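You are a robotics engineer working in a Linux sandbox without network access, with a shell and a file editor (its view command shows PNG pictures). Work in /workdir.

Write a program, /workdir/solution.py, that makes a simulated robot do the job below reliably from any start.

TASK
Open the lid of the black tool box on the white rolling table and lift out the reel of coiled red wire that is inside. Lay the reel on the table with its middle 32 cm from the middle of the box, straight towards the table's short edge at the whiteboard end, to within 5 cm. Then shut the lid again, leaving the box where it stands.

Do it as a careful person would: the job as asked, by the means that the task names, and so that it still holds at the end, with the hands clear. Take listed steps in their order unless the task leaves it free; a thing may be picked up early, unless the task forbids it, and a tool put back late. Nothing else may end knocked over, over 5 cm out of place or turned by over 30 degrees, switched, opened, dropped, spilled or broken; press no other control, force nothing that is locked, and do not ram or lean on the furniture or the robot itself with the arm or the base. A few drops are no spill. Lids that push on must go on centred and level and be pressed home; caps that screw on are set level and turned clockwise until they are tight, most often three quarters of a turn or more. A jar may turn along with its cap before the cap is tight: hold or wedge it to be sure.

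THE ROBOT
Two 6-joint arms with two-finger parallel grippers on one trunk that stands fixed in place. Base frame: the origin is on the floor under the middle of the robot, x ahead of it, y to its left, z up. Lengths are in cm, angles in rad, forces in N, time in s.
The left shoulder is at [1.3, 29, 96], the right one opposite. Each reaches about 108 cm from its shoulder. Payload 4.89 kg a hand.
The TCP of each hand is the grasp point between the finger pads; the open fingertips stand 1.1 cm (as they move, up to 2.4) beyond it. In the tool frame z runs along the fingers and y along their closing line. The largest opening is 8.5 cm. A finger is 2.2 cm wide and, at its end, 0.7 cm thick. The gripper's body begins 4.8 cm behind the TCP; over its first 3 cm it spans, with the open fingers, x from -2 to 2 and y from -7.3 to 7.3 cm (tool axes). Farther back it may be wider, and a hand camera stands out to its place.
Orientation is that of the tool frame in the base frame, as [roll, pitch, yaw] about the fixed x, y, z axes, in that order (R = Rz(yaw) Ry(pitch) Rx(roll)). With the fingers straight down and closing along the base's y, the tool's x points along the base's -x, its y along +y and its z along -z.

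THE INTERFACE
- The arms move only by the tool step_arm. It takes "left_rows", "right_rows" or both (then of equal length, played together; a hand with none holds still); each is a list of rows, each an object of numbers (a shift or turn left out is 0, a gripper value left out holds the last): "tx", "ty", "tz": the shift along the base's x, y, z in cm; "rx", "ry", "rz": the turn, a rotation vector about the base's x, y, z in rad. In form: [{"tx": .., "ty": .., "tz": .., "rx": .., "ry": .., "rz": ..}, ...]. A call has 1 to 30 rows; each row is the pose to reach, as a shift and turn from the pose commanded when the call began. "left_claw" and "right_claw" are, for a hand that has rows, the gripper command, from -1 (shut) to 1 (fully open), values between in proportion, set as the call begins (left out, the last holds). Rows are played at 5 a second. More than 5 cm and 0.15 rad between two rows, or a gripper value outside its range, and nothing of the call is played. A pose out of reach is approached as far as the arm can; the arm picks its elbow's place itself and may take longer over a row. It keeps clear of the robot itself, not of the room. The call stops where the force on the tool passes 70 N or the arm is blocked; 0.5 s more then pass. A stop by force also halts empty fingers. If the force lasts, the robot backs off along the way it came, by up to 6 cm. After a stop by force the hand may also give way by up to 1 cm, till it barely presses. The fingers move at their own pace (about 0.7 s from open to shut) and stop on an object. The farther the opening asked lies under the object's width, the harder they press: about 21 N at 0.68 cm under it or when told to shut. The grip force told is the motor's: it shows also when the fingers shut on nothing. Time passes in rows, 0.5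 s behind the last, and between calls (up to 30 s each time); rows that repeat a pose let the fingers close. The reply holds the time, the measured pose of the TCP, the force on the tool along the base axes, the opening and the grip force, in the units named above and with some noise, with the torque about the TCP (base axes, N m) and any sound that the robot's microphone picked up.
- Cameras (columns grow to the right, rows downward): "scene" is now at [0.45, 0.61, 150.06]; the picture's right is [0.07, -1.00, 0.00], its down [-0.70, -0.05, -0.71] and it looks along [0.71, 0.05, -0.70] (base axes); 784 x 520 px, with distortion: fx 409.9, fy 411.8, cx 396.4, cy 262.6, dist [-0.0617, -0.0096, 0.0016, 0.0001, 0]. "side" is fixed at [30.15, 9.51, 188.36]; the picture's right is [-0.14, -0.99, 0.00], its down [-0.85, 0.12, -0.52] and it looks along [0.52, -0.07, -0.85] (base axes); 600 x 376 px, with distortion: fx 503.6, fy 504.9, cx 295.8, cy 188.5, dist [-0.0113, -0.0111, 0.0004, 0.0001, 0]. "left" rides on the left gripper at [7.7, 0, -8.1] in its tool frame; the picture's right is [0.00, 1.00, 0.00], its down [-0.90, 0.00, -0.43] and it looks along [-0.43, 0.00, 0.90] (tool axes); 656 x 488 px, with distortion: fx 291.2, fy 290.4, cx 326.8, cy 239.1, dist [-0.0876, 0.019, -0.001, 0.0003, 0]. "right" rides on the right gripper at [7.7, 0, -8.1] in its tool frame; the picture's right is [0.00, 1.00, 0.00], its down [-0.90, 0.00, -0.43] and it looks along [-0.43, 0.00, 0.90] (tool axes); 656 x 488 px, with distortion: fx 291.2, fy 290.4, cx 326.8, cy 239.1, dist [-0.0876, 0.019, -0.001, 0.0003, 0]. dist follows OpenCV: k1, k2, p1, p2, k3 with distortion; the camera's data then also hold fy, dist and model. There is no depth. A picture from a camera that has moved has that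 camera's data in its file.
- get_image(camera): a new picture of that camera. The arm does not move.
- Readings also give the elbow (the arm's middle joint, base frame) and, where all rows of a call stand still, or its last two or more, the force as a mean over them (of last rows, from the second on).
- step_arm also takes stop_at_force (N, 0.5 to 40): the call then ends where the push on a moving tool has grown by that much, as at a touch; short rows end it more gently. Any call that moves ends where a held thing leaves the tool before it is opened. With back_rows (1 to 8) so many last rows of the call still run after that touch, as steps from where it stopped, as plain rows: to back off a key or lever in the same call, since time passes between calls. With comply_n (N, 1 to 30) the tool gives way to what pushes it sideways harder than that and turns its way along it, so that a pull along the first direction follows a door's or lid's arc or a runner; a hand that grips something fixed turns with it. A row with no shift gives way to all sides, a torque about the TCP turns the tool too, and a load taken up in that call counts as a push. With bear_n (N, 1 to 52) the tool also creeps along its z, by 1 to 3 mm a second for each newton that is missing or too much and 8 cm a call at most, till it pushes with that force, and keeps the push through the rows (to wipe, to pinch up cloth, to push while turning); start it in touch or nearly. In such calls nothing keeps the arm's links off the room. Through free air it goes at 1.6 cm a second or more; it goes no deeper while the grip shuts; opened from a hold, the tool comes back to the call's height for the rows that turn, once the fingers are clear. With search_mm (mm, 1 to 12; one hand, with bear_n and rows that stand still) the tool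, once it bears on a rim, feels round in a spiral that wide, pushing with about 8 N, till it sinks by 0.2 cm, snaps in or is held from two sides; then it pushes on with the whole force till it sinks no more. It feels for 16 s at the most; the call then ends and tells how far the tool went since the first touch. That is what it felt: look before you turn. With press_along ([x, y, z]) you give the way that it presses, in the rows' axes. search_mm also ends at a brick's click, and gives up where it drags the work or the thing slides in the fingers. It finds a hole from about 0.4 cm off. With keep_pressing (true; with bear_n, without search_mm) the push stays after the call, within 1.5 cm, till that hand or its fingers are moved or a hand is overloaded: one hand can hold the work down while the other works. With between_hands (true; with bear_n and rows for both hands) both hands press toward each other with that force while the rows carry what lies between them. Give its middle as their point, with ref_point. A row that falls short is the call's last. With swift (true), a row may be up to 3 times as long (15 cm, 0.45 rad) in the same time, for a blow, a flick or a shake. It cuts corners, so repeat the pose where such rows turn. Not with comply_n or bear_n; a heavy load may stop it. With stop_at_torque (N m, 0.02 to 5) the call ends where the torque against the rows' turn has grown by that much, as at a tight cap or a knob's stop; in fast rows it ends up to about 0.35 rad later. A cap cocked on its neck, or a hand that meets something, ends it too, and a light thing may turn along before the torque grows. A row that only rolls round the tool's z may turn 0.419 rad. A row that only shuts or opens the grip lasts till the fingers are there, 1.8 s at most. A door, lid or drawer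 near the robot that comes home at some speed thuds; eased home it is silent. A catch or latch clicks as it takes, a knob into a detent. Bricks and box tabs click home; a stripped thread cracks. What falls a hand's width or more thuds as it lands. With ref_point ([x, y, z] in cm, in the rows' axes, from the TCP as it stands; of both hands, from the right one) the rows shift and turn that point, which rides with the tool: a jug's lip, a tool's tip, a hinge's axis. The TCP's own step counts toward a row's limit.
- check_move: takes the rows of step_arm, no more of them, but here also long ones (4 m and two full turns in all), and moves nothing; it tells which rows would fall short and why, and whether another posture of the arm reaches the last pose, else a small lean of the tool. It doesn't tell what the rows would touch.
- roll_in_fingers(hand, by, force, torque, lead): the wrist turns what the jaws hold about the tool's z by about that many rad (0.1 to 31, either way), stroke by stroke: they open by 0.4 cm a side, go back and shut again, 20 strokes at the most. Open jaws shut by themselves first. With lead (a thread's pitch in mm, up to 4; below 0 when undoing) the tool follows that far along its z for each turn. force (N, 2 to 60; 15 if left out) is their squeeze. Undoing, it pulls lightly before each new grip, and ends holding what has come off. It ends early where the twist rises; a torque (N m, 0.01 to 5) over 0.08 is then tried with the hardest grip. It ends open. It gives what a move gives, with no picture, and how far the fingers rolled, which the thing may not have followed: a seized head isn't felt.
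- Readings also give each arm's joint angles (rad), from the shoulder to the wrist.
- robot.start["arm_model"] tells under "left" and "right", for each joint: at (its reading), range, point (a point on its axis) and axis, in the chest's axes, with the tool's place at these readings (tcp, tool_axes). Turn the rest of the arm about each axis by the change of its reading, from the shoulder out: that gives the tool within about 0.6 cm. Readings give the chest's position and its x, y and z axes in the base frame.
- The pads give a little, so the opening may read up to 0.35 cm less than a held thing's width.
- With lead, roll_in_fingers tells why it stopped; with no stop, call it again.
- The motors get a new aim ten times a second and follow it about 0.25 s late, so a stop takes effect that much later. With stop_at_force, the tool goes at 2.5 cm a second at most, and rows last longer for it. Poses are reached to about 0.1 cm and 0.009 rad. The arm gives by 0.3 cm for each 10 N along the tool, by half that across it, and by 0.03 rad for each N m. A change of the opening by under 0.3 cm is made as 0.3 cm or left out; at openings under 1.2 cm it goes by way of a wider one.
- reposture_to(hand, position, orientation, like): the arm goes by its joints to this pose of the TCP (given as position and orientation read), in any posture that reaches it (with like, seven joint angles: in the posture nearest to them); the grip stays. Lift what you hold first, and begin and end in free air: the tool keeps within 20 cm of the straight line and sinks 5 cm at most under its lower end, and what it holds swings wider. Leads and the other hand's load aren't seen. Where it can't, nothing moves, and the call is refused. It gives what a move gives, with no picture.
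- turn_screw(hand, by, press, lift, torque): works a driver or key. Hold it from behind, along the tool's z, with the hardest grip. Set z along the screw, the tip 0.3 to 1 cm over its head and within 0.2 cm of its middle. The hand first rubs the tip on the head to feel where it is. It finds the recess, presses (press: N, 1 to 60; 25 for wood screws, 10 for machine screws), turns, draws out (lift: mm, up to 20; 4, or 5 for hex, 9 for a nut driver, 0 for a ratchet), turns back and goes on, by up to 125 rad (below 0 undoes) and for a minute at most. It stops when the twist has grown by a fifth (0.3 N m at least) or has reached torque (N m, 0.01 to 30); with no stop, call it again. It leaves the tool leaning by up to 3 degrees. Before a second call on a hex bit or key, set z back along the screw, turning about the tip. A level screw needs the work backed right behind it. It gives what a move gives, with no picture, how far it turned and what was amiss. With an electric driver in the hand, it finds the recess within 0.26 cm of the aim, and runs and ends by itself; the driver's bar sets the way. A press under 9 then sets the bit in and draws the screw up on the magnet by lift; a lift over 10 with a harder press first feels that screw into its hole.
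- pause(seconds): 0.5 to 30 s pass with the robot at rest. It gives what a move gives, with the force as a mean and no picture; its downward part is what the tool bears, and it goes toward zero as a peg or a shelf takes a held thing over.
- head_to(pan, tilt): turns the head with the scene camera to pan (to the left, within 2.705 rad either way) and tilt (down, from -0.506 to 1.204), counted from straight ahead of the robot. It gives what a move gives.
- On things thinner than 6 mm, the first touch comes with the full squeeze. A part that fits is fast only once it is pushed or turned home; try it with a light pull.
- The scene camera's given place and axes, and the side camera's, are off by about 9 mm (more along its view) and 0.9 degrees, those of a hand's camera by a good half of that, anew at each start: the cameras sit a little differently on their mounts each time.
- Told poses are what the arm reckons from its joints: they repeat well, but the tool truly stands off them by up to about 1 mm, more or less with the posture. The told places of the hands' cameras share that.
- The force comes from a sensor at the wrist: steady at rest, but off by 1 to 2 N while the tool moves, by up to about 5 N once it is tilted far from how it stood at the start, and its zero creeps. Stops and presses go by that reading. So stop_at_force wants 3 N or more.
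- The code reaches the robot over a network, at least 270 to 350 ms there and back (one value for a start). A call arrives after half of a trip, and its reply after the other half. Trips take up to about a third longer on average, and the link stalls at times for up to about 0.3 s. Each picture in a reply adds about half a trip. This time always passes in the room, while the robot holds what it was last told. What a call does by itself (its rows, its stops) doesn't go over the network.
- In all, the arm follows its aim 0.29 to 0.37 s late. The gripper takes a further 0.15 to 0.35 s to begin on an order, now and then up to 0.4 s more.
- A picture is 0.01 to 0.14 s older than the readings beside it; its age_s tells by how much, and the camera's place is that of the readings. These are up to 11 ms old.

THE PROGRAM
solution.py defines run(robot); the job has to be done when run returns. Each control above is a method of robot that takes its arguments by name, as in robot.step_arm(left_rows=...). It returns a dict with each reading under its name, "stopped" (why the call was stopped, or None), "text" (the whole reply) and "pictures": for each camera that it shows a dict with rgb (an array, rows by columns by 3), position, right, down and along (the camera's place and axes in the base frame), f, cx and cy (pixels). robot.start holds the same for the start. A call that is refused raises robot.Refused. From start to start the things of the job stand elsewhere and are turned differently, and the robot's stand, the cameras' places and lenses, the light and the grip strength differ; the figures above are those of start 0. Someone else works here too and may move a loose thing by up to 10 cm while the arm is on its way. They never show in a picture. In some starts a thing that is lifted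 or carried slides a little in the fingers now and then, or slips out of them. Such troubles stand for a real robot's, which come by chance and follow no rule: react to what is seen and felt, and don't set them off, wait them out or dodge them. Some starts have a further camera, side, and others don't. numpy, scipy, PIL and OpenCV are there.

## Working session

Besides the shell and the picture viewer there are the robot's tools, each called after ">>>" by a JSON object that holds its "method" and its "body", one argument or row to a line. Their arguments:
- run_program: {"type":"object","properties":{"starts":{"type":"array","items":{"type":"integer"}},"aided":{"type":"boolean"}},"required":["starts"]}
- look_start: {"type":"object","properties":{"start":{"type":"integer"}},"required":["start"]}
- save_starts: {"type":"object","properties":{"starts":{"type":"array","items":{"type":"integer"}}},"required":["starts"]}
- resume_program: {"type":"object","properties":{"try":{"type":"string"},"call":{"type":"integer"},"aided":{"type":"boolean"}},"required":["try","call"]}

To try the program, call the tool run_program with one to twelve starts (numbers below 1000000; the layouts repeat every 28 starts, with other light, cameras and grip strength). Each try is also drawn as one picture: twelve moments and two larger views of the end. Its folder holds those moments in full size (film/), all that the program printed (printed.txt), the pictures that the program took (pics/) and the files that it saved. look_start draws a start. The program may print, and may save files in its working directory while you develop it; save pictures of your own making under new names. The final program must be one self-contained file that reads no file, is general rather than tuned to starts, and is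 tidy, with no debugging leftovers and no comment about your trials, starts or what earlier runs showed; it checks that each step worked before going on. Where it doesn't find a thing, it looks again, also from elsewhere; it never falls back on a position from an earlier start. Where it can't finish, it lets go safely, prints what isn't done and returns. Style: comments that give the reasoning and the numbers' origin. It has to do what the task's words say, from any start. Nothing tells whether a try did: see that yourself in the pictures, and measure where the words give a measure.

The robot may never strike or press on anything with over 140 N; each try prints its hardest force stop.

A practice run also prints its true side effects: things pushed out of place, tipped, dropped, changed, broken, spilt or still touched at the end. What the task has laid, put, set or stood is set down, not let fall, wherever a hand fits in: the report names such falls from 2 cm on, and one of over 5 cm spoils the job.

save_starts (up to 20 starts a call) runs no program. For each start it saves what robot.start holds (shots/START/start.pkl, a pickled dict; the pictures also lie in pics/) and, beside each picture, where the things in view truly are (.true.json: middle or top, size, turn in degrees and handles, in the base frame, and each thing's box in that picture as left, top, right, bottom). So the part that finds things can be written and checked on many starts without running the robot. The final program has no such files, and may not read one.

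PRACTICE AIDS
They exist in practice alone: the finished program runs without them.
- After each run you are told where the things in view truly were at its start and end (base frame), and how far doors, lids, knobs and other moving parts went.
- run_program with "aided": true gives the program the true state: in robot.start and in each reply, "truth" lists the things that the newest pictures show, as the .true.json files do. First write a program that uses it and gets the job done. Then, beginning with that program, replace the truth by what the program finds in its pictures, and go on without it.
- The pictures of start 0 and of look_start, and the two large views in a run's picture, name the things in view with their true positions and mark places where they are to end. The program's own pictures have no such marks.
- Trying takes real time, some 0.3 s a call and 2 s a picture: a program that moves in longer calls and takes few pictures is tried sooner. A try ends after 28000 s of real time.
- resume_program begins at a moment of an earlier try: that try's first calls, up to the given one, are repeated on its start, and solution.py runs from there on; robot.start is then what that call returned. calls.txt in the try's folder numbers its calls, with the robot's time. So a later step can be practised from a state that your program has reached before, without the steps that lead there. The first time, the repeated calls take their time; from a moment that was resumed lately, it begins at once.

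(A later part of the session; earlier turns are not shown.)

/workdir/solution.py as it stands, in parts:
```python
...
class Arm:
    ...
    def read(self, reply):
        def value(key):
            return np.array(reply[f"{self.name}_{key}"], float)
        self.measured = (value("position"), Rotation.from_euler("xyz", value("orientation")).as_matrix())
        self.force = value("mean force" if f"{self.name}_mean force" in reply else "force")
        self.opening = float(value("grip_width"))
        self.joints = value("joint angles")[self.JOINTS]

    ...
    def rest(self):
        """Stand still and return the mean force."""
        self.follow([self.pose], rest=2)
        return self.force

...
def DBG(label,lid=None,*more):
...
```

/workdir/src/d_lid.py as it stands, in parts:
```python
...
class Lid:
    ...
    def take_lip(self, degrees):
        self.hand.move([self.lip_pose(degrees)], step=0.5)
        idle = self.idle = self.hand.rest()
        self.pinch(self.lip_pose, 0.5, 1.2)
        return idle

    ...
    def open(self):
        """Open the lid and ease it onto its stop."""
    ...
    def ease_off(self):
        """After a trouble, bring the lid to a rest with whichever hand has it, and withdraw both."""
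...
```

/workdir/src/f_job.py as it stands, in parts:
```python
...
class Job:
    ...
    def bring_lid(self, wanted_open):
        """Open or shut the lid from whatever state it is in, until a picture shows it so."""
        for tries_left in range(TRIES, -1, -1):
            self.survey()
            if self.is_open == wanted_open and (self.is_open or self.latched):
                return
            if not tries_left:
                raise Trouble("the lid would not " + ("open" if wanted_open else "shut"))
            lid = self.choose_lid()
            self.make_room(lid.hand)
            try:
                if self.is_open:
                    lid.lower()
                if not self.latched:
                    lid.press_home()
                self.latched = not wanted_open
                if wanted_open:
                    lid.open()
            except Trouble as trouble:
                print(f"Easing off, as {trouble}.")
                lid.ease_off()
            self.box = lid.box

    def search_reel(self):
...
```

```bash
cd /workdir && python3 - <<'E'
p='src/f_job.py'; s=open(p).read()
s=s.replace('''                    lid.open()
            except Trouble as trouble:
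                print(f"Easing off, as {trouble}.")
                lid.ease_off()
            self.box = lid.box
''','''                    lid.open()
                self.box = lid.box
            except Trouble as trouble:
                print(f"Easing off, as {trouble}.")
                lid.ease_off()
''')
open(p,'w').write(s)
p='src/d_lid.py'; s=open(p).read()
s=s.replace("        idle = self.idle = self.hand.rest()\n","        idle = self.hand.rest()\n        self.idle = idle # DBG\n")
s=s.replace("        self.idle = self.hand.rest()\n","        self.idle = self.hand.rest() # DBG\n")
open(p,'w').write(s)
E
cat > dev/final.sh <<'E'
#!/bin/bash
cd /workdir; cat src/[a-f]*.py | grep -v 'DBG' > solution.py; python3 -m py_compile solution.py; python3 -m pyflakes solution.py 2>/dev/null; python3 -m pycodestyle --max-line-length=120 solution.py 2>/dev/null; awk 'length>120{print FILENAME": "FNR" too long"}' solution.py; wc -l solution.py
E
chmod +x dev/final.sh; dev/final.sh; sed -n '/^# ---* lid/,$p' solution.py
```

```text
1197 solution.py
# --------------------------------------------------------------------- lid

FEEL_OPENING = 3.6      # takes in the lip even if its height is 1.3 cm off
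EDGE_OPENING = 5.0      # takes in the lid's edge with 1.8 cm to spare on each side
OFF_MIDDLE = 1.8        # where the 7 cm wide lip is pinched, so that the bracing wrist clears the box's corner
LIP_LAG = -8.0          # level fingers would hang the wrist down to the table's edge
PROP_DEGREES = 50.0     # well short of the lid's balance at about 62 degrees
AJAR_DEGREES = 2.5      # here the lid comes to lie on its catch
PRESS_SPOT = np.array([-6.5, 0.0, 17.9])    # on the shut lid, between its front and its handle


class Lid:
    """Opens and shuts the lid with one hand, while the other braces or props.

    A hand that turned with the lid all the way would end out of reach, so there
    are two grips: on the lip's faces, the only hold a shut lid gives, and from
    the open side on wall and lip together (the edge). The `lag` of a grip is
    the angle by which the fingers rise from the plane of the lid's rim.
    """

    def __init__(self, box, hand, helper):
        self.box, self.hand, self.helper = box, hand, helper
        self.grip, self.propped = None, False       # what holds the lid just now
        # The two hands come in from either side, as far as the wrist allows, to make room.
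        for self.lip_slant in (-20, -15, -10):
            if hand.ease([self.lip_pose(), self.lip_pose(gap=4.0)]) > 0.27:
                break
        # The less the lag changes on the way, the less the edge has to slide in the pinch.
        for self.last_pitch, self.edge_slant in itertools.product(range(40, 10, -5), (0, -10, -20, -30)):
            edge = [self.edge_pose(PROP_DEGREES), self.edge_pose(OPEN_DEGREES)]
            if hand.ease(edge) > 0.5:
                break
        others = [self.lip_pose(), self.lip_pose(PROP_DEGREES), raised(self.press_pose(), 8)]
        self.in_reach = min(hand.ease(edge + others), helper.ease([self.brace_pose(), self.prop_pose()])) > 0

    def finger_pose(self, tip, degrees, lag, slant, opening):
        """Jaws one above the other, the leading corners of their tips round `tip` (lid frame)."""
        box, side = self.box, self.hand.side
        axes = tool_axes(box.heading + slant * side, 0, 90 * side)
        lead = np.max(tip_corners(axes, opening) @ box.back) * box.back
        lead += (tip_reach(opening) * axes[:, 2] @ box.left) * box.left
        tipped = turn(box.left, degrees - lag)
        return box.to_base(on_lid(tip, degrees)) - tipped @ lead, tipped @ axes

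    def lip_pose(self, degrees=0.0, gap=0.05, rise=0.0, opening=LIP_THICKNESS):
        tip = [LID_FRONT - gap, OFF_MIDDLE * self.helper.side, LIP_MIDDLE + rise]
        return self.finger_pose(tip, degrees, LIP_LAG, self.lip_slant, opening)

    def edge_pose(self, degrees):
        """Pinching the edge. With the tips 1.4 cm past the lip the outer one just clears the wall."""
        # A pinch at under 50 degrees of lag squeezes the edge out, while
        # fingers that point up by over 12 degrees hang the wrist down to the table.
        lag = degrees - np.interp(degrees, [PROP_DEGREES, OPEN_DEGREES], [-12, self.last_pitch])
        along, _, across = turn([0, 1, 0], -lag).T
        width = (LIP_CORNER - RIM_CORNER) @ across
        return self.finger_pose(LIP_CORNER + 1.4 * along - width / 2 * across, degrees, lag,
                                self.edge_slant, width)

    def brace_pose(self, gap=0.0, aside=0.0):
        """Shut fingertips on the front wall under the lip, the hand clear of wall, table and other hand."""
        side = self.helper.side
        axes = tool_axes(self.box.heading - 55 * side, 32, -75 * side)
        corners = tip_corners(axes, 0)
        spot = self.box.to_base(BRACE_SPOT + [-gap, (OFF_MIDDLE + aside) * side, 0])
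        return spot - corners[np.argmax(corners @ self.box.back)], axes

    def prop_pose(self, degrees=PROP_DEGREES, gap=0.0):
        """Shut fingers, 2.2 cm deep under the rim near the lid's corner."""
        side = self.helper.side
        axes = tool_axes(self.box.heading - 40 * side, 10, -90 * side)
        rim = self.box.to_base(on_lid(RIM_CORNER + [0, 14 * side, 0], degrees))
        return rim - (0.9 + gap) * UP - (tip_reach(0) - 2.2) * axes[:, 2], axes

    def press_pose(self):
        """Shut fingertips on the shut lid; leaning back gives the arm 8 cm more reach."""
        axes = tool_axes(self.box.heading, 70)
        corners = tip_corners(axes, 0)
        return self.box.to_base(PRESS_SPOT) - corners[np.argmin(corners[:, 2])], axes

    def swing(self, start, end):
        """Follow the lid's arc in the present grip; 3 degrees a row are 5.5 cm a second."""
        angles = np.linspace(start, end, int(abs(end - start) / 3) + 2)
        self.hand.move([self.grip(degrees) for degrees in angles], rest=2)
        if self.hand.opening < 0.4:
            raise Trouble("the lid slipped out of the fingers")

    def pinch(self, grip, least, most):
        if not least < self.hand.jaws(0) < most:
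            raise Trouble(f"the jaws shut to {self.hand.opening:.1f} cm, which does not fit the lid")
        self.grip = grip

    def face_lip(self):
        self.hand.travel(self.lip_pose(gap=4.0, rise=14.0), opening=FEEL_OPENING)
        self.hand.rest()
        self.hand.move([self.lip_pose(gap=2.5, opening=FEEL_OPENING)], stop_at_force=6.0)

    def feel_front(self, degrees):
        """With the jaws round the lip, touch the lid's front wall and correct the box's place by it."""
        hand, inward = self.hand, turn(self.box.left, degrees) @ self.box.back
        hand.move([self.lip_pose(degrees, gap=2.0, opening=FEEL_OPENING)], step=1.5)
        if not hand.touch(3.5 * inward):
            raise Trouble("the fingers did not meet the lid's front")
        off = (hand.measured[0] - self.lip_pose(degrees, opening=FEEL_OPENING)[0]) @ inward
        self.box = self.box.shifted([off / (inward @ self.box.back), 0, 0])

    def feel_top(self, force=3.0):
        """From close above, touch or press the lid's top; return how far it lies over its shut height."""
        hand, shut = self.hand, self.press_pose()
        met = hand.touch((shut[0][2] - 1.5 - hand.pose[0][2]) * UP, force)
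        height = hand.measured[0][2] - shut[0][2]
        if not met:
            raise Trouble("the fingers did not meet the lid's top")
        hand.move([raised(shut, height + 1.0)], step=0.5)
        return height

    def face_top(self):
        self.hand.travel(raised(self.press_pose(), 8), opening=0)
        self.hand.rest()
        self.hand.move([raised(self.press_pose(), 2.0)], stop_at_force=6.0)

    def take_lip(self, degrees):
        self.hand.move([self.lip_pose(degrees)], step=0.5)
        idle = self.hand.rest()
        self.pinch(self.lip_pose, 0.5, 1.2)
        return idle

    def take_edge(self, degrees):
        self.hand.move([self.edge_pose(degrees)], step=1.5)
        self.pinch(self.edge_pose, 0.9, 2.0)

    def let_go(self, opening):
        self.grip = None
        self.hand.jaws(opening)
        self.hand.move([backed(self.hand.pose, 7)], step=2.0)

    def pop_catch(self):
        """Pinch the lip and lift it bit by bit while the hands squeeze the box between lip and foot.

        Alone, the box tips at 10 N on the lip. Each newton of squeeze adds about
        one more, by its leverage and by the brace's friction. As both hands act
        on one upright line and cancel out, the box neither slides nor turns.
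        """
        hand, brace, back = self.hand, self.helper, self.box.back
        hand_idle = self.take_lip(0)
        beside = self.brace_pose(gap=1.0, aside=4.0)
        path = [backed(self.brace_pose(gap=4.0, aside=8.0), 12, 12), backed(self.brace_pose(gap=2.0, aside=4.0), 6, 2),
                beside, self.brace_pose(gap=1.0)]
        brace.travel(path[0], opening=0)
        brace.move(path[1:], step=2.0)
        brace_idle = brace.rest()
        brace.move([self.brace_pose(gap=0.1)], step=0.5)
        held, spot = hand.pose, self.brace_pose()
        pull = push = rise = squeeze = lift = risen = 0.0
        for _ in range(40):
            tipping = risen > 0.3 and lift > 8
            wanted = max(6.0, lift - 1.0) + (4.0 if tipping else 0.0)
            # The two arms in series give 0.06 cm for each newton.
            change = np.clip(0.05 * (wanted - squeeze), -0.05, 0.2)
            push += change if squeeze < 3 else change / 2
            pull += 0 if squeeze < 3 else change / 2
            rise += 0.12 if squeeze > wanted - 3 and not tipping else 0
            stopped = play({hand: [(held[0] - pull * back + rise * UP, held[1])] * 3,
                            brace: [(spot[0] + push * back - rise / 3 * UP, spot[1])] * 3})
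            squeeze, lift = (brace_idle - brace.force) @ back, (hand_idle - hand.force)[2]
            risen = hand.measured[0][2] - held[0][2]
            # Free of the catch, the lid weighs about 3 N at its lip.
            free = risen > 0.45 and lift < 6.5
            if stopped or free or lift > 42 or hand.opening < 0.4:
                break
        play({hand: [(held[0] + (rise if free else 0) * UP, held[1])] * 2,
              brace: [self.brace_pose(gap=0.3)] * 2})
        brace.move(path[::-1], step=3.0)
        if hand.opening < 0.4:
            raise Trouble("the lip slipped out of the fingers")
        if not free:
            raise Trouble(f"the catch held at {lift:.0f} N")

    def prop(self):
        """Bring the other hand under the rim, so that this one can change its grip."""
        under = self.prop_pose(gap=1.5)
        self.helper.travel(backed(under, 10), opening=0)
        self.helper.move([under], step=2.0)
        if not self.helper.touch(3.0 * UP):
            raise Trouble("the other hand did not meet the lid's rim")
        self.propped = True

    def unprop(self):
        self.propped = False
        under = self.prop_pose(gap=1.5)
        self.helper.move([under, backed(under, 10)], step=2.0)
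        self.helper.park()

    def open(self):
        """Open the lid and ease it onto its stop."""
        self.face_top()
        self.box = self.box.shifted([0, 0, self.feel_top()])
        self.hand.move([raised(self.press_pose(), 8)])
        self.face_lip()
        self.feel_front(0)
        self.pop_catch()
        self.swing(4, PROP_DEGREES)
        self.prop()
        self.let_go(FEEL_OPENING)
        self.hand.move([backed(self.edge_pose(PROP_DEGREES), 7)], opening=EDGE_OPENING)
        self.take_edge(PROP_DEGREES)
        self.unprop()
        self.swing(PROP_DEGREES, OPEN_DEGREES - 0.5)
        self.let_go(EDGE_OPENING)

    def lower(self):
        """Ease the open lid down onto its catch."""
        self.hand.travel(backed(self.edge_pose(OPEN_DEGREES), 10), opening=EDGE_OPENING)
        self.take_edge(OPEN_DEGREES)
        self.swing(OPEN_DEGREES, PROP_DEGREES)
        self.prop()
        self.let_go(EDGE_OPENING)
        self.hand.move([self.lip_pose(PROP_DEGREES, gap=6.0)], opening=FEEL_OPENING)
        self.feel_front(PROP_DEGREES)
        self.take_lip(PROP_DEGREES)
        self.unprop()
        self.swing(PROP_DEGREES, AJAR_DEGREES)
        # The arm is stiffer across the fingers than along them, so from here the catch snaps in more softly.
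        self.hand.touch(-1.8 * UP, 20.0)
        self.grip = None
        self.hand.jaws(FEEL_OPENING)
        self.hand.move([self.lip_pose(gap=2.5, rise=1.0), self.lip_pose(gap=4.0, rise=14.0)], step=2.0)

    def press_home(self):
        """Feel whether the lid lies as low as it did when shut; if not, press on it, harder each time."""
        self.face_top()
        forces = [20.0, 30.0, 40.0]
        # Lying on its catch, the lid is 0.65 cm higher at this spot.
        while self.feel_top() > 0.3:
            if not forces:
                raise Trouble("the lid stays ajar")
            self.feel_top(forces.pop(0))
        self.hand.move([raised(self.press_pose(), 8)])

    def ease_off(self):
        """After a trouble, bring the lid to a rest with whichever hand has it, and withdraw both."""
        hand, helper = self.hand, self.helper
        if self.grip and hand.opening > 0.4:
            self.propped = False
            helper.withdraw()
            now = min(range(round(OPEN_DEGREES)), key=lambda d: np.linalg.norm(self.grip(d)[0] - hand.pose[0]))
            end = OPEN_DEGREES if self.grip == self.edge_pose else min(now, AJAR_DEGREES)
            hand.follow([self.grip(degrees) for degrees in np.linspace(now, end, 20)])
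        hand.jaws(EDGE_OPENING)
        hand.withdraw()
        if self.propped:
            # At 7 degrees the fingers still fit between the lid and the box.
            helper.follow([self.prop_pose(degrees) for degrees in np.linspace(PROP_DEGREES, 7, 20)])
        helper.withdraw()


# -------------------------------------------------------------------- reel

CARRY_RISE = 15.5       # takes the reel 3.5 cm over the rim, in case it slides in the fingers


def clearance(spheres, box, degrees):
    """The least gap between these spheres and the box with its lid at this angle."""
    local = box.to_local(spheres[:, :3])
    over_rim = local[:, 2] - HINGE[2]
    # Measured from the middle of the walls, which taper by 0.05 cm per cm.
    out = np.abs(local[:, :2]) - [10.15, 19.35] - 0.05 * np.minimum(over_rim, 0)[:, None]
    level = np.linalg.norm(np.maximum(out, 0), axis=1) - np.minimum(out.max(axis=1), 0)
    walls = np.hypot(level, np.maximum(over_rim, 0)) - LID_WALL / 2
    half = np.array([10.9, 19.6, 4.0])
    in_lid = (local - HINGE) @ turn([0, 1, 0], degrees) - half * [-1, 0, 1]
    lid = np.linalg.norm(np.maximum(np.abs(in_lid) - half, 0), axis=1)
    return np.min(np.minimum(walls, lid) - spheres[:, 3])


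def reel_pose(foot, heading, lean):
    """Jaws across both flanges of the reel that lies on `foot`, the fingertips 0.4 cm over the ground.

    The hand leans about its closing line only, so the reel stays flat in it.
    """
    axes = tool_axes(heading, 90 - lean)
    corners = tip_corners(axes, 2 * REEL_RADIUS)
    pads = (tip_reach(2 * REEL_RADIUS) - 1.0) * axes[:, 2]
    return foot - pads * [1, 1, 0] + (0.4 - corners[:, 2].min()) * UP, axes


def judge(arm, pose, box, degrees, opening=FULL_OPENING):
    """How good a pose at the reel is (0 or less: unusable), and the roll of the last joint there."""
    joints = arm.solve(pose)
    above = None if joints is None else arm.solve(raised(pose, CARRY_RISE), joints)
    if above is None:
        return 0.0, 0.0
    # Beyond 2 cm of room and 0.6 rad of bend in the elbow, more is no better.
    room = clearance(arm.spheres(joints, opening), box, degrees) / 2.0
    return min(room, (min(joints[2], above[2]) - 0.2) / 0.4, 1.0), joints[5]


def plan_carry(arms, start, end, box, degrees):
    """The arm and the grip (lean, heading at the start, heading at the end) that suit best, or None."""
    headings = box.heading + np.arange(0, 360, 30)
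    best, plan = 0.15, None
    for lean, arm in itertools.product((0, -8, 8, -16, 16, -24, 24), arms):
        ceiling = 1 - abs(lean) / 80
        if ceiling <= best:
            break
        picks = [(*judge(arm, reel_pose(start, heading, lean), box, degrees), heading) for heading in headings]
        if max(picks)[0] * ceiling <= best:
            continue
        places = [(*judge(arm, reel_pose(end, heading, lean), box, degrees), heading) for heading in headings]
        for (first, roll, heading), (second, last_roll, last) in itertools.product(picks, places):
            # The wrist has to get from one to the other the short way.
            twist = abs((last - heading + 180) % 360 - 180)
            if twist <= 90 and abs(last_roll - roll) < 2.2:
                score = min(first, second) * ceiling - twist / 1000 - abs(roll) / 100
                if score > best:
                    best, plan = score, (arm, lean, heading, last)
    return plan


def holds_reel(arm):
    # Sunk in the fingers, it is still held by its coil, which is a little narrower than the flanges.
    return 2 * REEL_RADIUS - 1.5 < arm.opening < 2 * REEL_RADIUS + 0.5


def set_down(arm, pose):
    """From above this pose, lower the held reel until it stands."""
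    arm.move([raised(pose, 3.0)], step=2.0)
    # A reel that has slid in the fingers lands early; a second touch tells that from a false stop.
    landed = arm.touch(-4.0 * UP)
    if landed and arm.measured[0][2] > pose[0][2] + 0.5:
        landed = arm.touch((pose[0][2] - 1.0 - arm.pose[0][2]) * UP)
    if not landed:
        raise Trouble("the reel did not meet the table")


def rise_from(arm, pose):
    arm.follow([raised(arm.pose, pose[0][2] + CARRY_RISE - arm.pose[0][2])], step=2.0)


def carry(arm, pick, place):
    """From above the reel: take it, lift it over the rim, set it down, and rise."""
    try:
        arm.rest()
        arm.move([pick], step=0.55, stop_at_force=5.0)
        arm.jaws(0)
        if not holds_reel(arm):
            raise Trouble(f"the jaws shut to {arm.opening:.1f} cm, not on the reel")
        arm.move([raised(pick, 1.0), raised(pick, CARRY_RISE), raised(place, CARRY_RISE)], step=1.5)
        if not holds_reel(arm):
            raise Trouble("the reel slipped out of the fingers")
        set_down(arm, place)
    except Trouble:
        arm.rest()      # the jaws need a moment to shut on nothing
        if holds_reel(arm):
            nearer = min(pick, place, key=lambda pose: np.linalg.norm((pose[0] - arm.pose[0])[:2]))
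            arm.follow([raised(nearer, max(3.0, arm.pose[0][2] - nearer[0][2]))], step=1.5)
            set_down(arm, nearer)
        raise
    finally:
        arm.jaws(FULL_OPENING)
        rise_from(arm, pick)


def plan_drag(arms, top, shift, box, degrees):
    """The arm and the pose that best put shut fingertips on this point, to go on by `shift`."""
    options = []
    for arm, lean, heading in itertools.product(arms, (0, -16, 16, -32, 32), range(0, 360, 15)):
        axes = tool_axes(box.heading + heading, 90 - lean)
        corners = tip_corners(axes, 0)
        place = top - corners[corners[:, 2] < corners[:, 2].min() + 0.1].mean(axis=0)
        score = min(judge(arm, (point, axes), box, degrees, 0)[0] for point in (place, place + shift))
        options.append((score - abs(lean) / 200, arm, (place, axes)))
    score, arm, pose = max(options, key=lambda option: option[0])
    if score <= 0:
        raise Trouble("the reel is out of reach")
    return arm, pose


def drag(arm, pose, shift):
    """From above the reel: draw it along by its top with shut fingertips, and rise.

    This gets it out of a corner, and lays it flat if it stands on its rim.
    """
    arm.rest()
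    arm.follow([raised(pose, 2.0)], stop_at_force=6.0)
    if arm.touch(-3.5 * UP):
        arm.follow([arm.shifted(shift)], step=0.4, bear_n=4.0, press_along=[0, 0, -1])
        arm.pose = arm.measured
    rise_from(arm, pose)
    arm.jaws(FULL_OPENING)


# --------------------------------------------------------------------- job

TRIES = 5
HEAD_POSES = [(0.1, 0.65), (0.6, 0.7), (-0.5, 0.7), (0.1, 0.95), (0.1, 0.4)]
# Places of a hand's camera and the points it faces, in the box frame.
BOX_LOOKS = [((-24, 0, 46), (3, 0, 12)), ((-30, -14, 50), (3, 0, 12)), ((-30, 14, 50), (3, 0, 12))]
REEL_LOOKS = [((-10, -28, 38), (0, -28, 0)), ((-7, -6, 38), (0, -6, 0)), ((-7, 10, 38), (0, 10, 0)),
              ((-22, -12, 38), (-16, -12, 0)), ((-4, -36, 38), (18, -34, 0))]


class Job:
    def __init__(self, robot):
        self.robot = robot
        self.arms = [Arm(robot, "left"), Arm(robot, "right")]
        self.box = self.table_heading = self.view = None
        self.is_open, self.latched, self.reel_set_down = False, True, False

    @property
    def lid_degrees(self):
        return OPEN_DEGREES if self.is_open else 0.0

    def nearest(self, point):
        return sorted(self.arms, key=lambda arm: np.linalg.norm(self.box.to_base(point) - arm.pivots[0]))

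    def make_room(self, arm=None):
        for other in self.arms:
            if other is not arm:
                other.park()

    def head_view(self):
        view = View(self.robot.get_image(camera="scene")["pictures"]["scene"])
        for arm in self.arms:
            view.hide(arm.spheres(arm.joints, arm.opening))
        return view

    def hand_views(self, looks, arms):
        """Pictures from each of these places that an arm can reach."""
        for place, target in self.box.to_base(looks):
            # Rolling the camera round to the far side brings the wrist nearer to the shoulder.
            for roll, arm in itertools.product((0, 60, -60), arms):
                pose = camera_pose(place, target, self.box.heading, roll)
                if arm.ease([pose]):
                    self.make_room(arm)
                    arm.travel(pose, opening=FULL_OPENING)
                    yield arm.look()
                    break

    def find_box(self):
        for arm in self.arms:
            arm.calibrate()
            arm.park()
        for pan, tilt in HEAD_POSES:
            self.robot.head_to(pan=pan, tilt=tilt)
            view = self.head_view()
            self.box = search_box(view)
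            self.table_heading = find_table(view, self.box) if self.box else None
            if self.table_heading is not None:
                return
        raise Trouble("no shut black box behind a table's edge is in sight")

    def choose_lid(self):
        arms = self.nearest(HINGE)
        for lid in (Lid(self.box, *arms), Lid(self.box, *arms[::-1])):
            if lid.in_reach:
                return lid
        raise Trouble("the lid is out of reach")

    def survey(self):
        """Look at the box from close by, to learn its place and whether it is open."""
        lid = self.choose_lid()
        for self.view in self.hand_views(BOX_LOOKS, [lid.hand, lid.helper]):
            found = locate_box(self.view, self.box)
            if found:
                box, self.is_open = found
                # A place known by touch is better than a picture's, unless the box has moved since.
                moved = np.linalg.norm(box.origin - self.box.origin) > 1.2 or abs(box.heading - self.box.heading) > 2.5
                if self.latched or moved:
                    self.box = box
                return
        raise Trouble("the box is not where it was seen")

    def bring_lid(self, wanted_open):
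        """Open or shut the lid from whatever state it is in, until a picture shows it so."""
        for tries_left in range(TRIES, -1, -1):
            self.survey()
            if self.is_open == wanted_open and (self.is_open or self.latched):
                return
            if not tries_left:
                raise Trouble("the lid would not " + ("open" if wanted_open else "shut"))
            lid = self.choose_lid()
            self.make_room(lid.hand)
            try:
                if self.is_open:
                    lid.lower()
                if not self.latched:
                    lid.press_home()
                self.latched = not wanted_open
                if wanted_open:
                    lid.open()
                self.box = lid.box
            except Trouble as trouble:
                print(f"Easing off, as {trouble}.")
                lid.ease_off()

    def search_reel(self):
        """The spot under the reel, and its axis if it stands on its rim; from new views if need be."""
        coils = []
        for view in itertools.chain([self.view], self.hand_views(REEL_LOOKS, self.nearest(GOAL / 2))):
            reel = find_reel(view, self.box)
            if reel is not None:
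                return reel, None
            coils += filter(None, [find_coil(view, self.box)])
        if not coils:
            raise Trouble("the reel is not in sight")
        return max(coils, key=lambda coil: coil[0])[1:]

    def in_box(self, reel):
        return np.all(np.abs(self.box.to_local(reel)[:2]) < [10, 19])

    def foot(self, reel):
        return reel + BOX_FLOOR * self.in_box(reel) * UP

    def free_reel(self, reel, axis, goal):
        """Draw a reel that cannot be gripped 5 cm toward open ground; if on its rim, along its axis."""
        way = unit((self.box.origin if self.in_box(reel) else goal) - reel)
        shift = 5.0 * way if axis is None else np.copysign(5.0, axis @ way) * axis
        top = self.foot(reel) + (REEL_HEIGHT if axis is None else 2 * REEL_RADIUS) * UP
        arm, pose = plan_drag(self.arms, top, shift, self.box, self.lid_degrees)
        self.make_room(arm)
        arm.travel(raised(pose, CARRY_RISE), opening=0)
        drag(arm, pose, shift)
        self.view = arm.look()

    def carry_reel(self, reel, goal, arm, lean, heading, last_heading):
        self.make_room(arm)
        arm.travel(raised(reel_pose(self.foot(reel), heading, lean), CARRY_RISE), opening=FULL_OPENING)
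        # A last look from right above, as the reel, or the box with it, may have been moved meanwhile.
        view = arm.look()
        seen = find_reel(view, self.box)
        if seen is None or np.linalg.norm(seen - reel) > 1.5:
            self.survey()
            self.view = self.view if seen is None else view
            return
        try:
            carry(arm, reel_pose(self.foot(seen), heading, lean), reel_pose(goal, last_heading, lean))
            self.reel_set_down = True
        except Trouble as trouble:
            print(f"Looking for the reel again, as {trouble}.")
        self.view = arm.look()

    def lay_reel(self):
        """Move the reel from wherever it is seen, until it has been set down and shows flat on its place."""
        for _ in range(2 * TRIES):
            goal = Frame(self.box.origin, self.table_heading).to_base(GOAL)
            reel, axis = self.search_reel()
            # 2 cm here leave 3 cm of the tolerance for the error of the pictures.
            if self.reel_set_down and axis is None and np.linalg.norm(reel - goal) < 2.0:
                return
            self.reel_set_down = False
            plan = axis is None and plan_carry(self.arms, self.foot(reel), goal, self.box, self.lid_degrees)
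            if plan:
                self.carry_reel(reel, goal, *plan)
            else:
                self.free_reel(reel, axis, goal)
        raise Trouble("the reel would not stay on its place")


def run(robot):
    job = Job(robot)
    steps = [("find the box", job.find_box),
             ("open the lid", lambda: job.bring_lid(True)),
             ("lay the reel on the table", job.lay_reel),
             ("shut the lid", lambda: job.bring_lid(False)),
             ("see that the reel is still on its place", job.lay_reel)]
    for index, (_, step) in enumerate(steps):
        try:
            step()
        except Trouble as trouble:
            print(f"Stopped, as {trouble}. Not done:", "; ".join(name for name, _ in steps[index:]))
            break
    else:
        print("The reel lies on its place and the lid is shut.")
    # Each step lets go and draws back even when it fails, so the way to the parking places is free.
    for arm in job.arms:
        try:
            arm.park()
        except Trouble as trouble:
            print(f"Not parked, as {trouble}.")
```

```bash
cd /workdir && cat dev/final.sh && wc -l src/*.py && cat src/a_base.py src/b_arm.py
```

```text
#!/bin/bash
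cd /workdir; cat src/[a-f]*.py | grep -v 'DBG' > solution.py; python3 -m py_compile solution.py; python3 -m pyflakes solution.py 2>/dev/null; python3 -m pycodestyle --max-line-length=120 solution.py 2>/dev/null; awk 'length>120{print FILENAME": "FNR" too long"}' solution.py; wc -l solution.py
  108 src/a_base.py
  225 src/b_arm.py
  290 src/c_vision.py
  272 src/d_lid.py
  141 src/e_reel.py
  194 src/f_job.py
 1230 total
"""Open the tool box, lay the wire reel on the table beside it, and shut the box.

The lid has a catch that can hold more than it takes to tip the light box, so
one hand pinches the lid's lip while the other braces the body right under it.
Pictures give places to about half a centimetre; touches give the rest.

Lengths are in cm and forces in N. Angles named in degrees say so.
The box frame has its origin under the middle of the box, on the table:
u runs from the front (lip) to the hinge, v to the left, z up.
"""
import itertools

import cv2
import numpy as np
from scipy.ndimage import map_coordinates
from scipy.optimize import least_squares
from scipy.spatial.transform import Rotation

UP = np.array([0.0, 0.0, 1.0])


class Trouble(Exception):
    """A step did not work; the text says what was seen or felt."""


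# ---------------------------------------------------------------- geometry

def unit(v):
    v = np.asarray(v, float)
    return v / np.linalg.norm(v)


def turn(axis, degrees):
    return Rotation.from_rotvec(unit(axis) * np.radians(degrees)).as_matrix()


def rotvec(matrix):
    return Rotation.from_matrix(matrix).as_rotvec()


def tool_axes(heading, down, roll=0.0):
    """Tool frame whose fingers point `down` degrees below the level heading.

    With no roll the jaws close level and the camera is on the lower side.
    """
    level = np.array([[0.0, 0, 1], [0, 1, 0], [-1, 0, 0]])
    return turn(UP, heading) @ turn([0, 1, 0], down) @ level @ turn(UP, roll)


class Frame:
    """A level frame: origin and heading (degrees) in the base frame."""

    def __init__(self, origin, heading):
        self.origin = np.array(origin, float)
        self.heading = float(heading)
        self.axes = turn(UP, heading)
        self.back, self.left = self.axes[:, 0], self.axes[:, 1]

    def to_base(self, points):
        return self.origin + np.asarray(points, float) @ self.axes.T

    def to_local(self, points):
        return (np.asarray(points, float) - self.origin) @ self.axes

    def shifted(self, local):
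        return Frame(self.to_base(local), self.heading)


def between(start, end, step, degrees):
    """Evenly spaced poses (place, axes) from one pose to another, the first left out."""
    shift, twist = end[0] - start[0], rotvec(end[1] @ start[1].T)
    count = int(np.ceil(max(1, np.linalg.norm(shift) / step, np.degrees(np.linalg.norm(twist)) / degrees)))
    return [(start[0] + shift * share, Rotation.from_rotvec(twist * share).as_matrix() @ start[1])
            for share in np.arange(1, count + 1) / count]


def backed(pose, back, rise=0.0):
    """The pose drawn back along the fingers, and raised."""
    return pose[0] - back * pose[1][:, 2] + rise * UP, pose[1]


def raised(pose, rise):
    return backed(pose, 0, rise)


# ------------------------------------------------- the things, as measured

TABLE_HEIGHT = 74.0     # for the pictures; a touch refines it
HINGE = np.array([10.6, 0.0, 12.4])
OPEN_DEGREES = 105.0    # the lid's stop, where it stays by its own weight
# The lid frame is the box frame moved to the hinge and turned with the lid.
LID_FRONT = -21.0       # outer face of the lid's front wall
LID_WALL = 0.5          # its thickness
LIP_DEPTH, LIP_BOTTOM, LIP_TOP = 0.7, 0.2, 1.0
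LIP_THICKNESS, LIP_MIDDLE = LIP_TOP - LIP_BOTTOM, (LIP_TOP + LIP_BOTTOM) / 2
LIP_CORNER = np.array([LID_FRONT - LIP_DEPTH, 0, LIP_TOP])      # outer and upper
RIM_CORNER = np.array([LID_FRONT + LID_WALL, 0, 0])             # inner and lower
BRACE_SPOT = np.array([-9.8, 0.0, 3.5])     # low on the tapered front wall, for leverage
BOX_FLOOR = 0.4
REEL_RADIUS, REEL_HEIGHT = 2.8, 2.8
# In the table's axes. Seen from the robot's side, the whiteboard end is the right one.
GOAL = np.array([0.0, -32.0, 0.0])


def on_lid(points, degrees):
    """From the lid frame to the box frame."""
    return HINGE + np.asarray(points, float) @ turn([0, 1, 0], degrees).T


# -------------------------------------------------------------------- arms

FULL_OPENING = 8.5
WRIST_BEHIND = 24.2     # from the TCP back to the crossing of the last two joints


def tip_reach(opening):
    """How far the fingertips stand beyond the TCP: they swing on links 5.7 cm long."""
    return np.sqrt(5.7 ** 2 - (opening / 2 - 0.5) ** 2) - 3.32


def tip_corners(axes, opening):
    """The outer corners of the fingertips (2.2 wide, 0.7 thick), from the TCP."""
    return np.array([(x, y, tip_reach(opening)) for x in (-1.1, 1.1)
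                     for y in (-opening / 2 - 0.7, opening / 2 + 0.7)]) @ axes.T


def hand_spheres(opening):
    """Spheres (x, y, z, radius) that fill the hand, in the tool frame; the pads come first."""
    shut = np.array([(0, 0.35, 1.3, 1.0), (0, 0.35, -0.5, 1.1), (0, 1.5, -2.6, 1.3),
                     (0, 3.3, -4.4, 1.5), (0, 5.2, -6.3, 1.3), (0, 2.3, -8.5, 2.0)])
    wide = np.array([(0, 4.6, 0.1, 1.0), (0, 4.6, -1.7, 1.1), (0, 5.6, -3.9, 1.4),
                     (0, 5.8, -6.2, 1.5), (0, 5.6, -8.5, 1.4), (0, 2.3, -8.5, 2.0)])
    finger = shut + (wide - shut) * opening / FULL_OPENING
    fingers = np.stack([finger, finger * [1, -1, 1, 1]], axis=1).reshape(-1, 4)
    camera_and_plug = [(8.1, 0, -10.2, 2.0), (5.3, 0, -11.5, 1.0), (-4.2, 0, -10.3, 1.9)]
    body = [(0, 0, -6.8, 2.0)] + [(0, 0, z, 3.9) for z in (-12.5, -15, -18, -21, -24, -26.5)]
    return np.vstack([fingers, camera_and_plug, body])


class Arm:
    """Kinematics and moves of one arm. A pose is (TCP position, tool axes)."""

    JOINTS = [0, 1, 3, 4, 5, 6]     # the third entry of the model is a dummy

    def __init__(self, robot, name):
        self.robot, self.name = robot, name
        self.side = 1 if name == "left" else -1
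        # High and to the side: clear of the other arm and of the head's view.
        self.parking = np.array([42.0, 38.0 * self.side, 122.0])
        model = robot.start["arm_model"][name]
        chest = np.array(robot.start["chest position"])
        chest_axes = np.array(robot.start["chest axes"])
        self.zero = np.array(model["at"])[self.JOINTS]
        self.limits = np.array(model["range"])[self.JOINTS]
        self.pivots = chest + np.array(model["point"])[self.JOINTS] @ chest_axes
        self.spins = np.array([unit(a) for a in np.array(model["axis"])[self.JOINTS] @ chest_axes])
        self.tool = (chest + np.array(model["tcp"]) @ chest_axes,
                     Rotation.from_matrix((np.array(model["tool_axes"]) @ chest_axes).T).as_matrix())
        self.camera_error = np.zeros(3)
        self.read(robot.start)
        self.pose = self.measured   # the pose last commanded, which rows count from

    def read(self, reply):
        def value(key):
            return np.array(reply[f"{self.name}_{key}"], float)
        self.measured = (value("position"), Rotation.from_euler("xyz", value("orientation")).as_matrix())
        self.force = value("mean force" if f"{self.name}_mean force" in reply else "force")
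        self.opening = float(value("grip_width"))
        self.joints = value("joint angles")[self.JOINTS]

    def forward(self, joints):
        """The tool's pose, a point on each joint's axis, and the axes."""
        turns = Rotation.from_rotvec(self.spins * (joints - self.zero)[:, None]).as_matrix()
        shift, axes, points, spins = np.zeros(3), np.eye(3), [], []
        for pivot, spin, step in zip(self.pivots, self.spins, turns):
            points.append(axes @ pivot + shift)
            spins.append(axes @ spin)
            shift, axes = shift + axes @ (pivot - step @ pivot), axes @ step
        return (axes @ self.tool[0] + shift, axes @ self.tool[1]), np.array(points), np.array(spins)

    def solve(self, pose, joints=None):
        """Joint angles for a pose with the elbow up and the wrist unflipped, or None."""
        if joints is None:
            down = np.arcsin(np.clip(-pose[1][2, 2], -1, 1))
            joints = np.array([0.3, 1.0, 1.3, np.pi + 0.3 - down, np.pi / 2, 0.0])
            roll = rotvec(self.forward(joints)[0][1].T @ pose[1])[2]
            joints[5] = -roll * self.side
        for _ in range(40):
            (place, axes), points, spins = self.forward(joints)
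            miss = np.r_[pose[0] - place, 30 * rotvec(pose[1] @ axes.T)]
            if np.linalg.norm(miss) < 0.03:
                joints = np.r_[joints[:5], (joints[5] + np.pi) % (2 * np.pi) - np.pi]
                within = np.all((joints > self.limits[:, 0] + 0.06) & (joints < self.limits[:, 1] - 0.06))
                return joints if within and joints[2] > 0.2 and joints[4] > 0.2 else None
            jacobian = np.vstack([np.cross(spins, place - points).T, 30 * spins.T])
            step = jacobian.T @ np.linalg.solve(jacobian @ jacobian.T + np.eye(6), miss)
            joints = joints + step * min(1, 0.4 / np.abs(step).max())
            joints[2] = max(joints[2], 0.1)
        return None

    def ease(self, poses):
        """How far (rad) the elbow and the wrist stay from straight at these poses; 0 if out of reach."""
        solutions = [self.solve(pose) for pose in poses]
        return min(0.0 if joints is None else min(joints[2], joints[4]) for joints in solutions)

    def spheres(self, joints, opening):
        """Spheres that fill the hand, the wrist and the forearm, in the base frame."""
        (place, axes), points, _ = self.forward(joints)
        hand = hand_spheres(opening)
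        parts = [np.c_[place + hand[:, :3] @ axes.T, hand[:, 3]]]
        wrist = place - WRIST_BEHIND * axes[:, 2]
        for start, end, radius, shares in ((wrist, points[4], 4.2, (0.4, 0.8, 1.15)),
                                           (points[4], points[3], 4.8, (0.3, 0.6)),
                                           (points[4], points[3], 5.8, (0.9, 1.1, 1.3)),
                                           (points[3], points[2], 4.8, np.linspace(0.1, 1, 8))):
            parts.append(np.c_[start + np.outer(shares, end - start), np.full(len(shares), radius)])
        return np.vstack(parts)

    def rows(self, poses):
        keys = ("tx", "ty", "tz", "rx", "ry", "rz")
        return [dict(zip(keys, map(float, np.r_[place - self.pose[0], rotvec(axes @ self.pose[1].T)])))
                for place, axes in poses]

    def spread(self, poses, step=4.0, degrees=7.0):
        """Fill in poses so that no row is longer than asked (five rows a second)."""
        return [pose for pair in zip([self.pose] + poses, poses) for pose in between(*pair, step, degrees)]

    def shifted(self, shift):
        return self.pose[0] + shift, self.pose[1]

    def follow(self, poses, step=4.0, rest=0, opening=None, **options):
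        """Move through the poses; return why the move was stopped, or None."""
        poses = self.spread(poses, step)
        poses += poses[-1:] * rest
        if opening is not None:
            options[f"{self.name}_claw"] = 2 * opening / FULL_OPENING - 1
        return play({self: poses}, **options)

    def move(self, poses, **options):
        """A move through free air, which has to arrive."""
        stopped = self.follow(poses, **options)
        miss = np.linalg.norm(self.measured[0] - poses[-1][0])
        if stopped or miss > 1.0:
            self.pose = self.measured
            raise Trouble(f"the {self.name} hand ended {miss:.1f} cm off its aim ({stopped})")

    def travel(self, pose, opening=None):
        """Go straight, but turn as the joints would on their own way, so that none meets its limit."""
        goal = self.solve(pose)
        if goal is None:
            raise Trouble(f"the {self.name} arm cannot reach {np.round(pose[0])}")
        count = int(np.abs(goal - self.joints).max() / 0.02) + 2
        fine = [(place, self.forward(joints)[0][1]) for place, joints in
                zip(np.linspace(self.pose[0], pose[0], count), np.linspace(self.joints, goal, count))]
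        poses = [self.pose]
        for this, following in zip(fine, fine[1:]):
            if len(between(poses[-1], following, 4.0, 7.0)) > 1:
                poses.append(this)
        self.move(poses[1:] + [pose], opening=opening)

    def rest(self):
        """Stand still and return the mean force."""
        self.follow([self.pose], rest=2)
        return self.force

    def jaws(self, opening):
        """Set the jaws and wait for them (up to 1.4 s); return the opening reached."""
        self.follow([self.pose], rest=5, opening=opening)
        return self.opening

    def touch(self, shift, force=3.0):
        """Creep along `shift` at 0.75 cm/s; return whether something was met."""
        self.rest()
        return self.follow([self.shifted(shift)], step=0.15, stop_at_force=force) is not None

    def picture(self):
        self.rest()
        return View(self.robot.get_image(camera=self.name)["pictures"][self.name])

    def calibrate(self):
        """The camera may sit 1.5 cm off its stated place; its picture of the pads shows by how much."""
        for heading in (0, 40, -40):
            # Tipped back, the dark fingers show against the light floor.
            self.travel((self.parking, tool_axes(heading, 120)), opening=FULL_OPENING)
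            view = self.picture()
            place, axes = self.measured
            view.place, view.axes = (view.place - place) @ axes, view.axes @ axes
            error = find_pads(view)
            if error is not None:
                self.camera_error = error
                return
        print(f"The {self.name} camera does not show the pads; it is used as stated.")

    def look(self):
        view = self.picture()
        view.place -= self.measured[1] @ self.camera_error
        view.hide(self.spheres(self.joints, self.opening)[:12])
        return view

    def withdraw(self):
        """Draw back along the fingers and then rise, as far as that goes."""
        self.follow([backed(self.pose, 8), backed(self.pose, 8, 10)], step=2.0)
        self.pose = self.measured

    def park(self):
        self.travel((self.parking, tool_axes(0, 90)))


def play(paths, **options):
    """Play poses of one arm, or of both together; return why it was stopped, or None."""
    robot = next(iter(paths)).robot
    for first in range(0, max(map(len, paths.values())), 30):
        parts = {arm: poses[first:first + 30] for arm, poses in paths.items()}
        rows = {f"{arm.name}_rows": arm.rows(poses) for arm, poses in parts.items()}
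        try:
            reply = robot.step_arm(**rows, **options)
        except robot.Refused as refusal:
            raise Trouble(f"a move was refused: {refusal}") from refusal
        for arm, poses in parts.items():
            arm.read(reply)
            arm.pose = arm.measured if reply["stopped"] else poses[-1]
        if reply["stopped"]:
            return reply["stopped"]
    return None


def camera_pose(place, target, heading, roll):
    """Hand pose that puts its camera at `place`, tipped to face `target` and rolled about that line."""
    sight = target - place
    down = np.degrees(np.arctan2(-sight[2], sight @ turn(UP, heading)[:, 0]))
    # The camera sits at (7.7, 0, -8.1) and leans 25.5 degrees toward the fingers.
    axes = turn(sight, roll) @ tool_axes(heading, down + 25.5)
    return place - axes @ [7.7, 0, -8.1], axes
```

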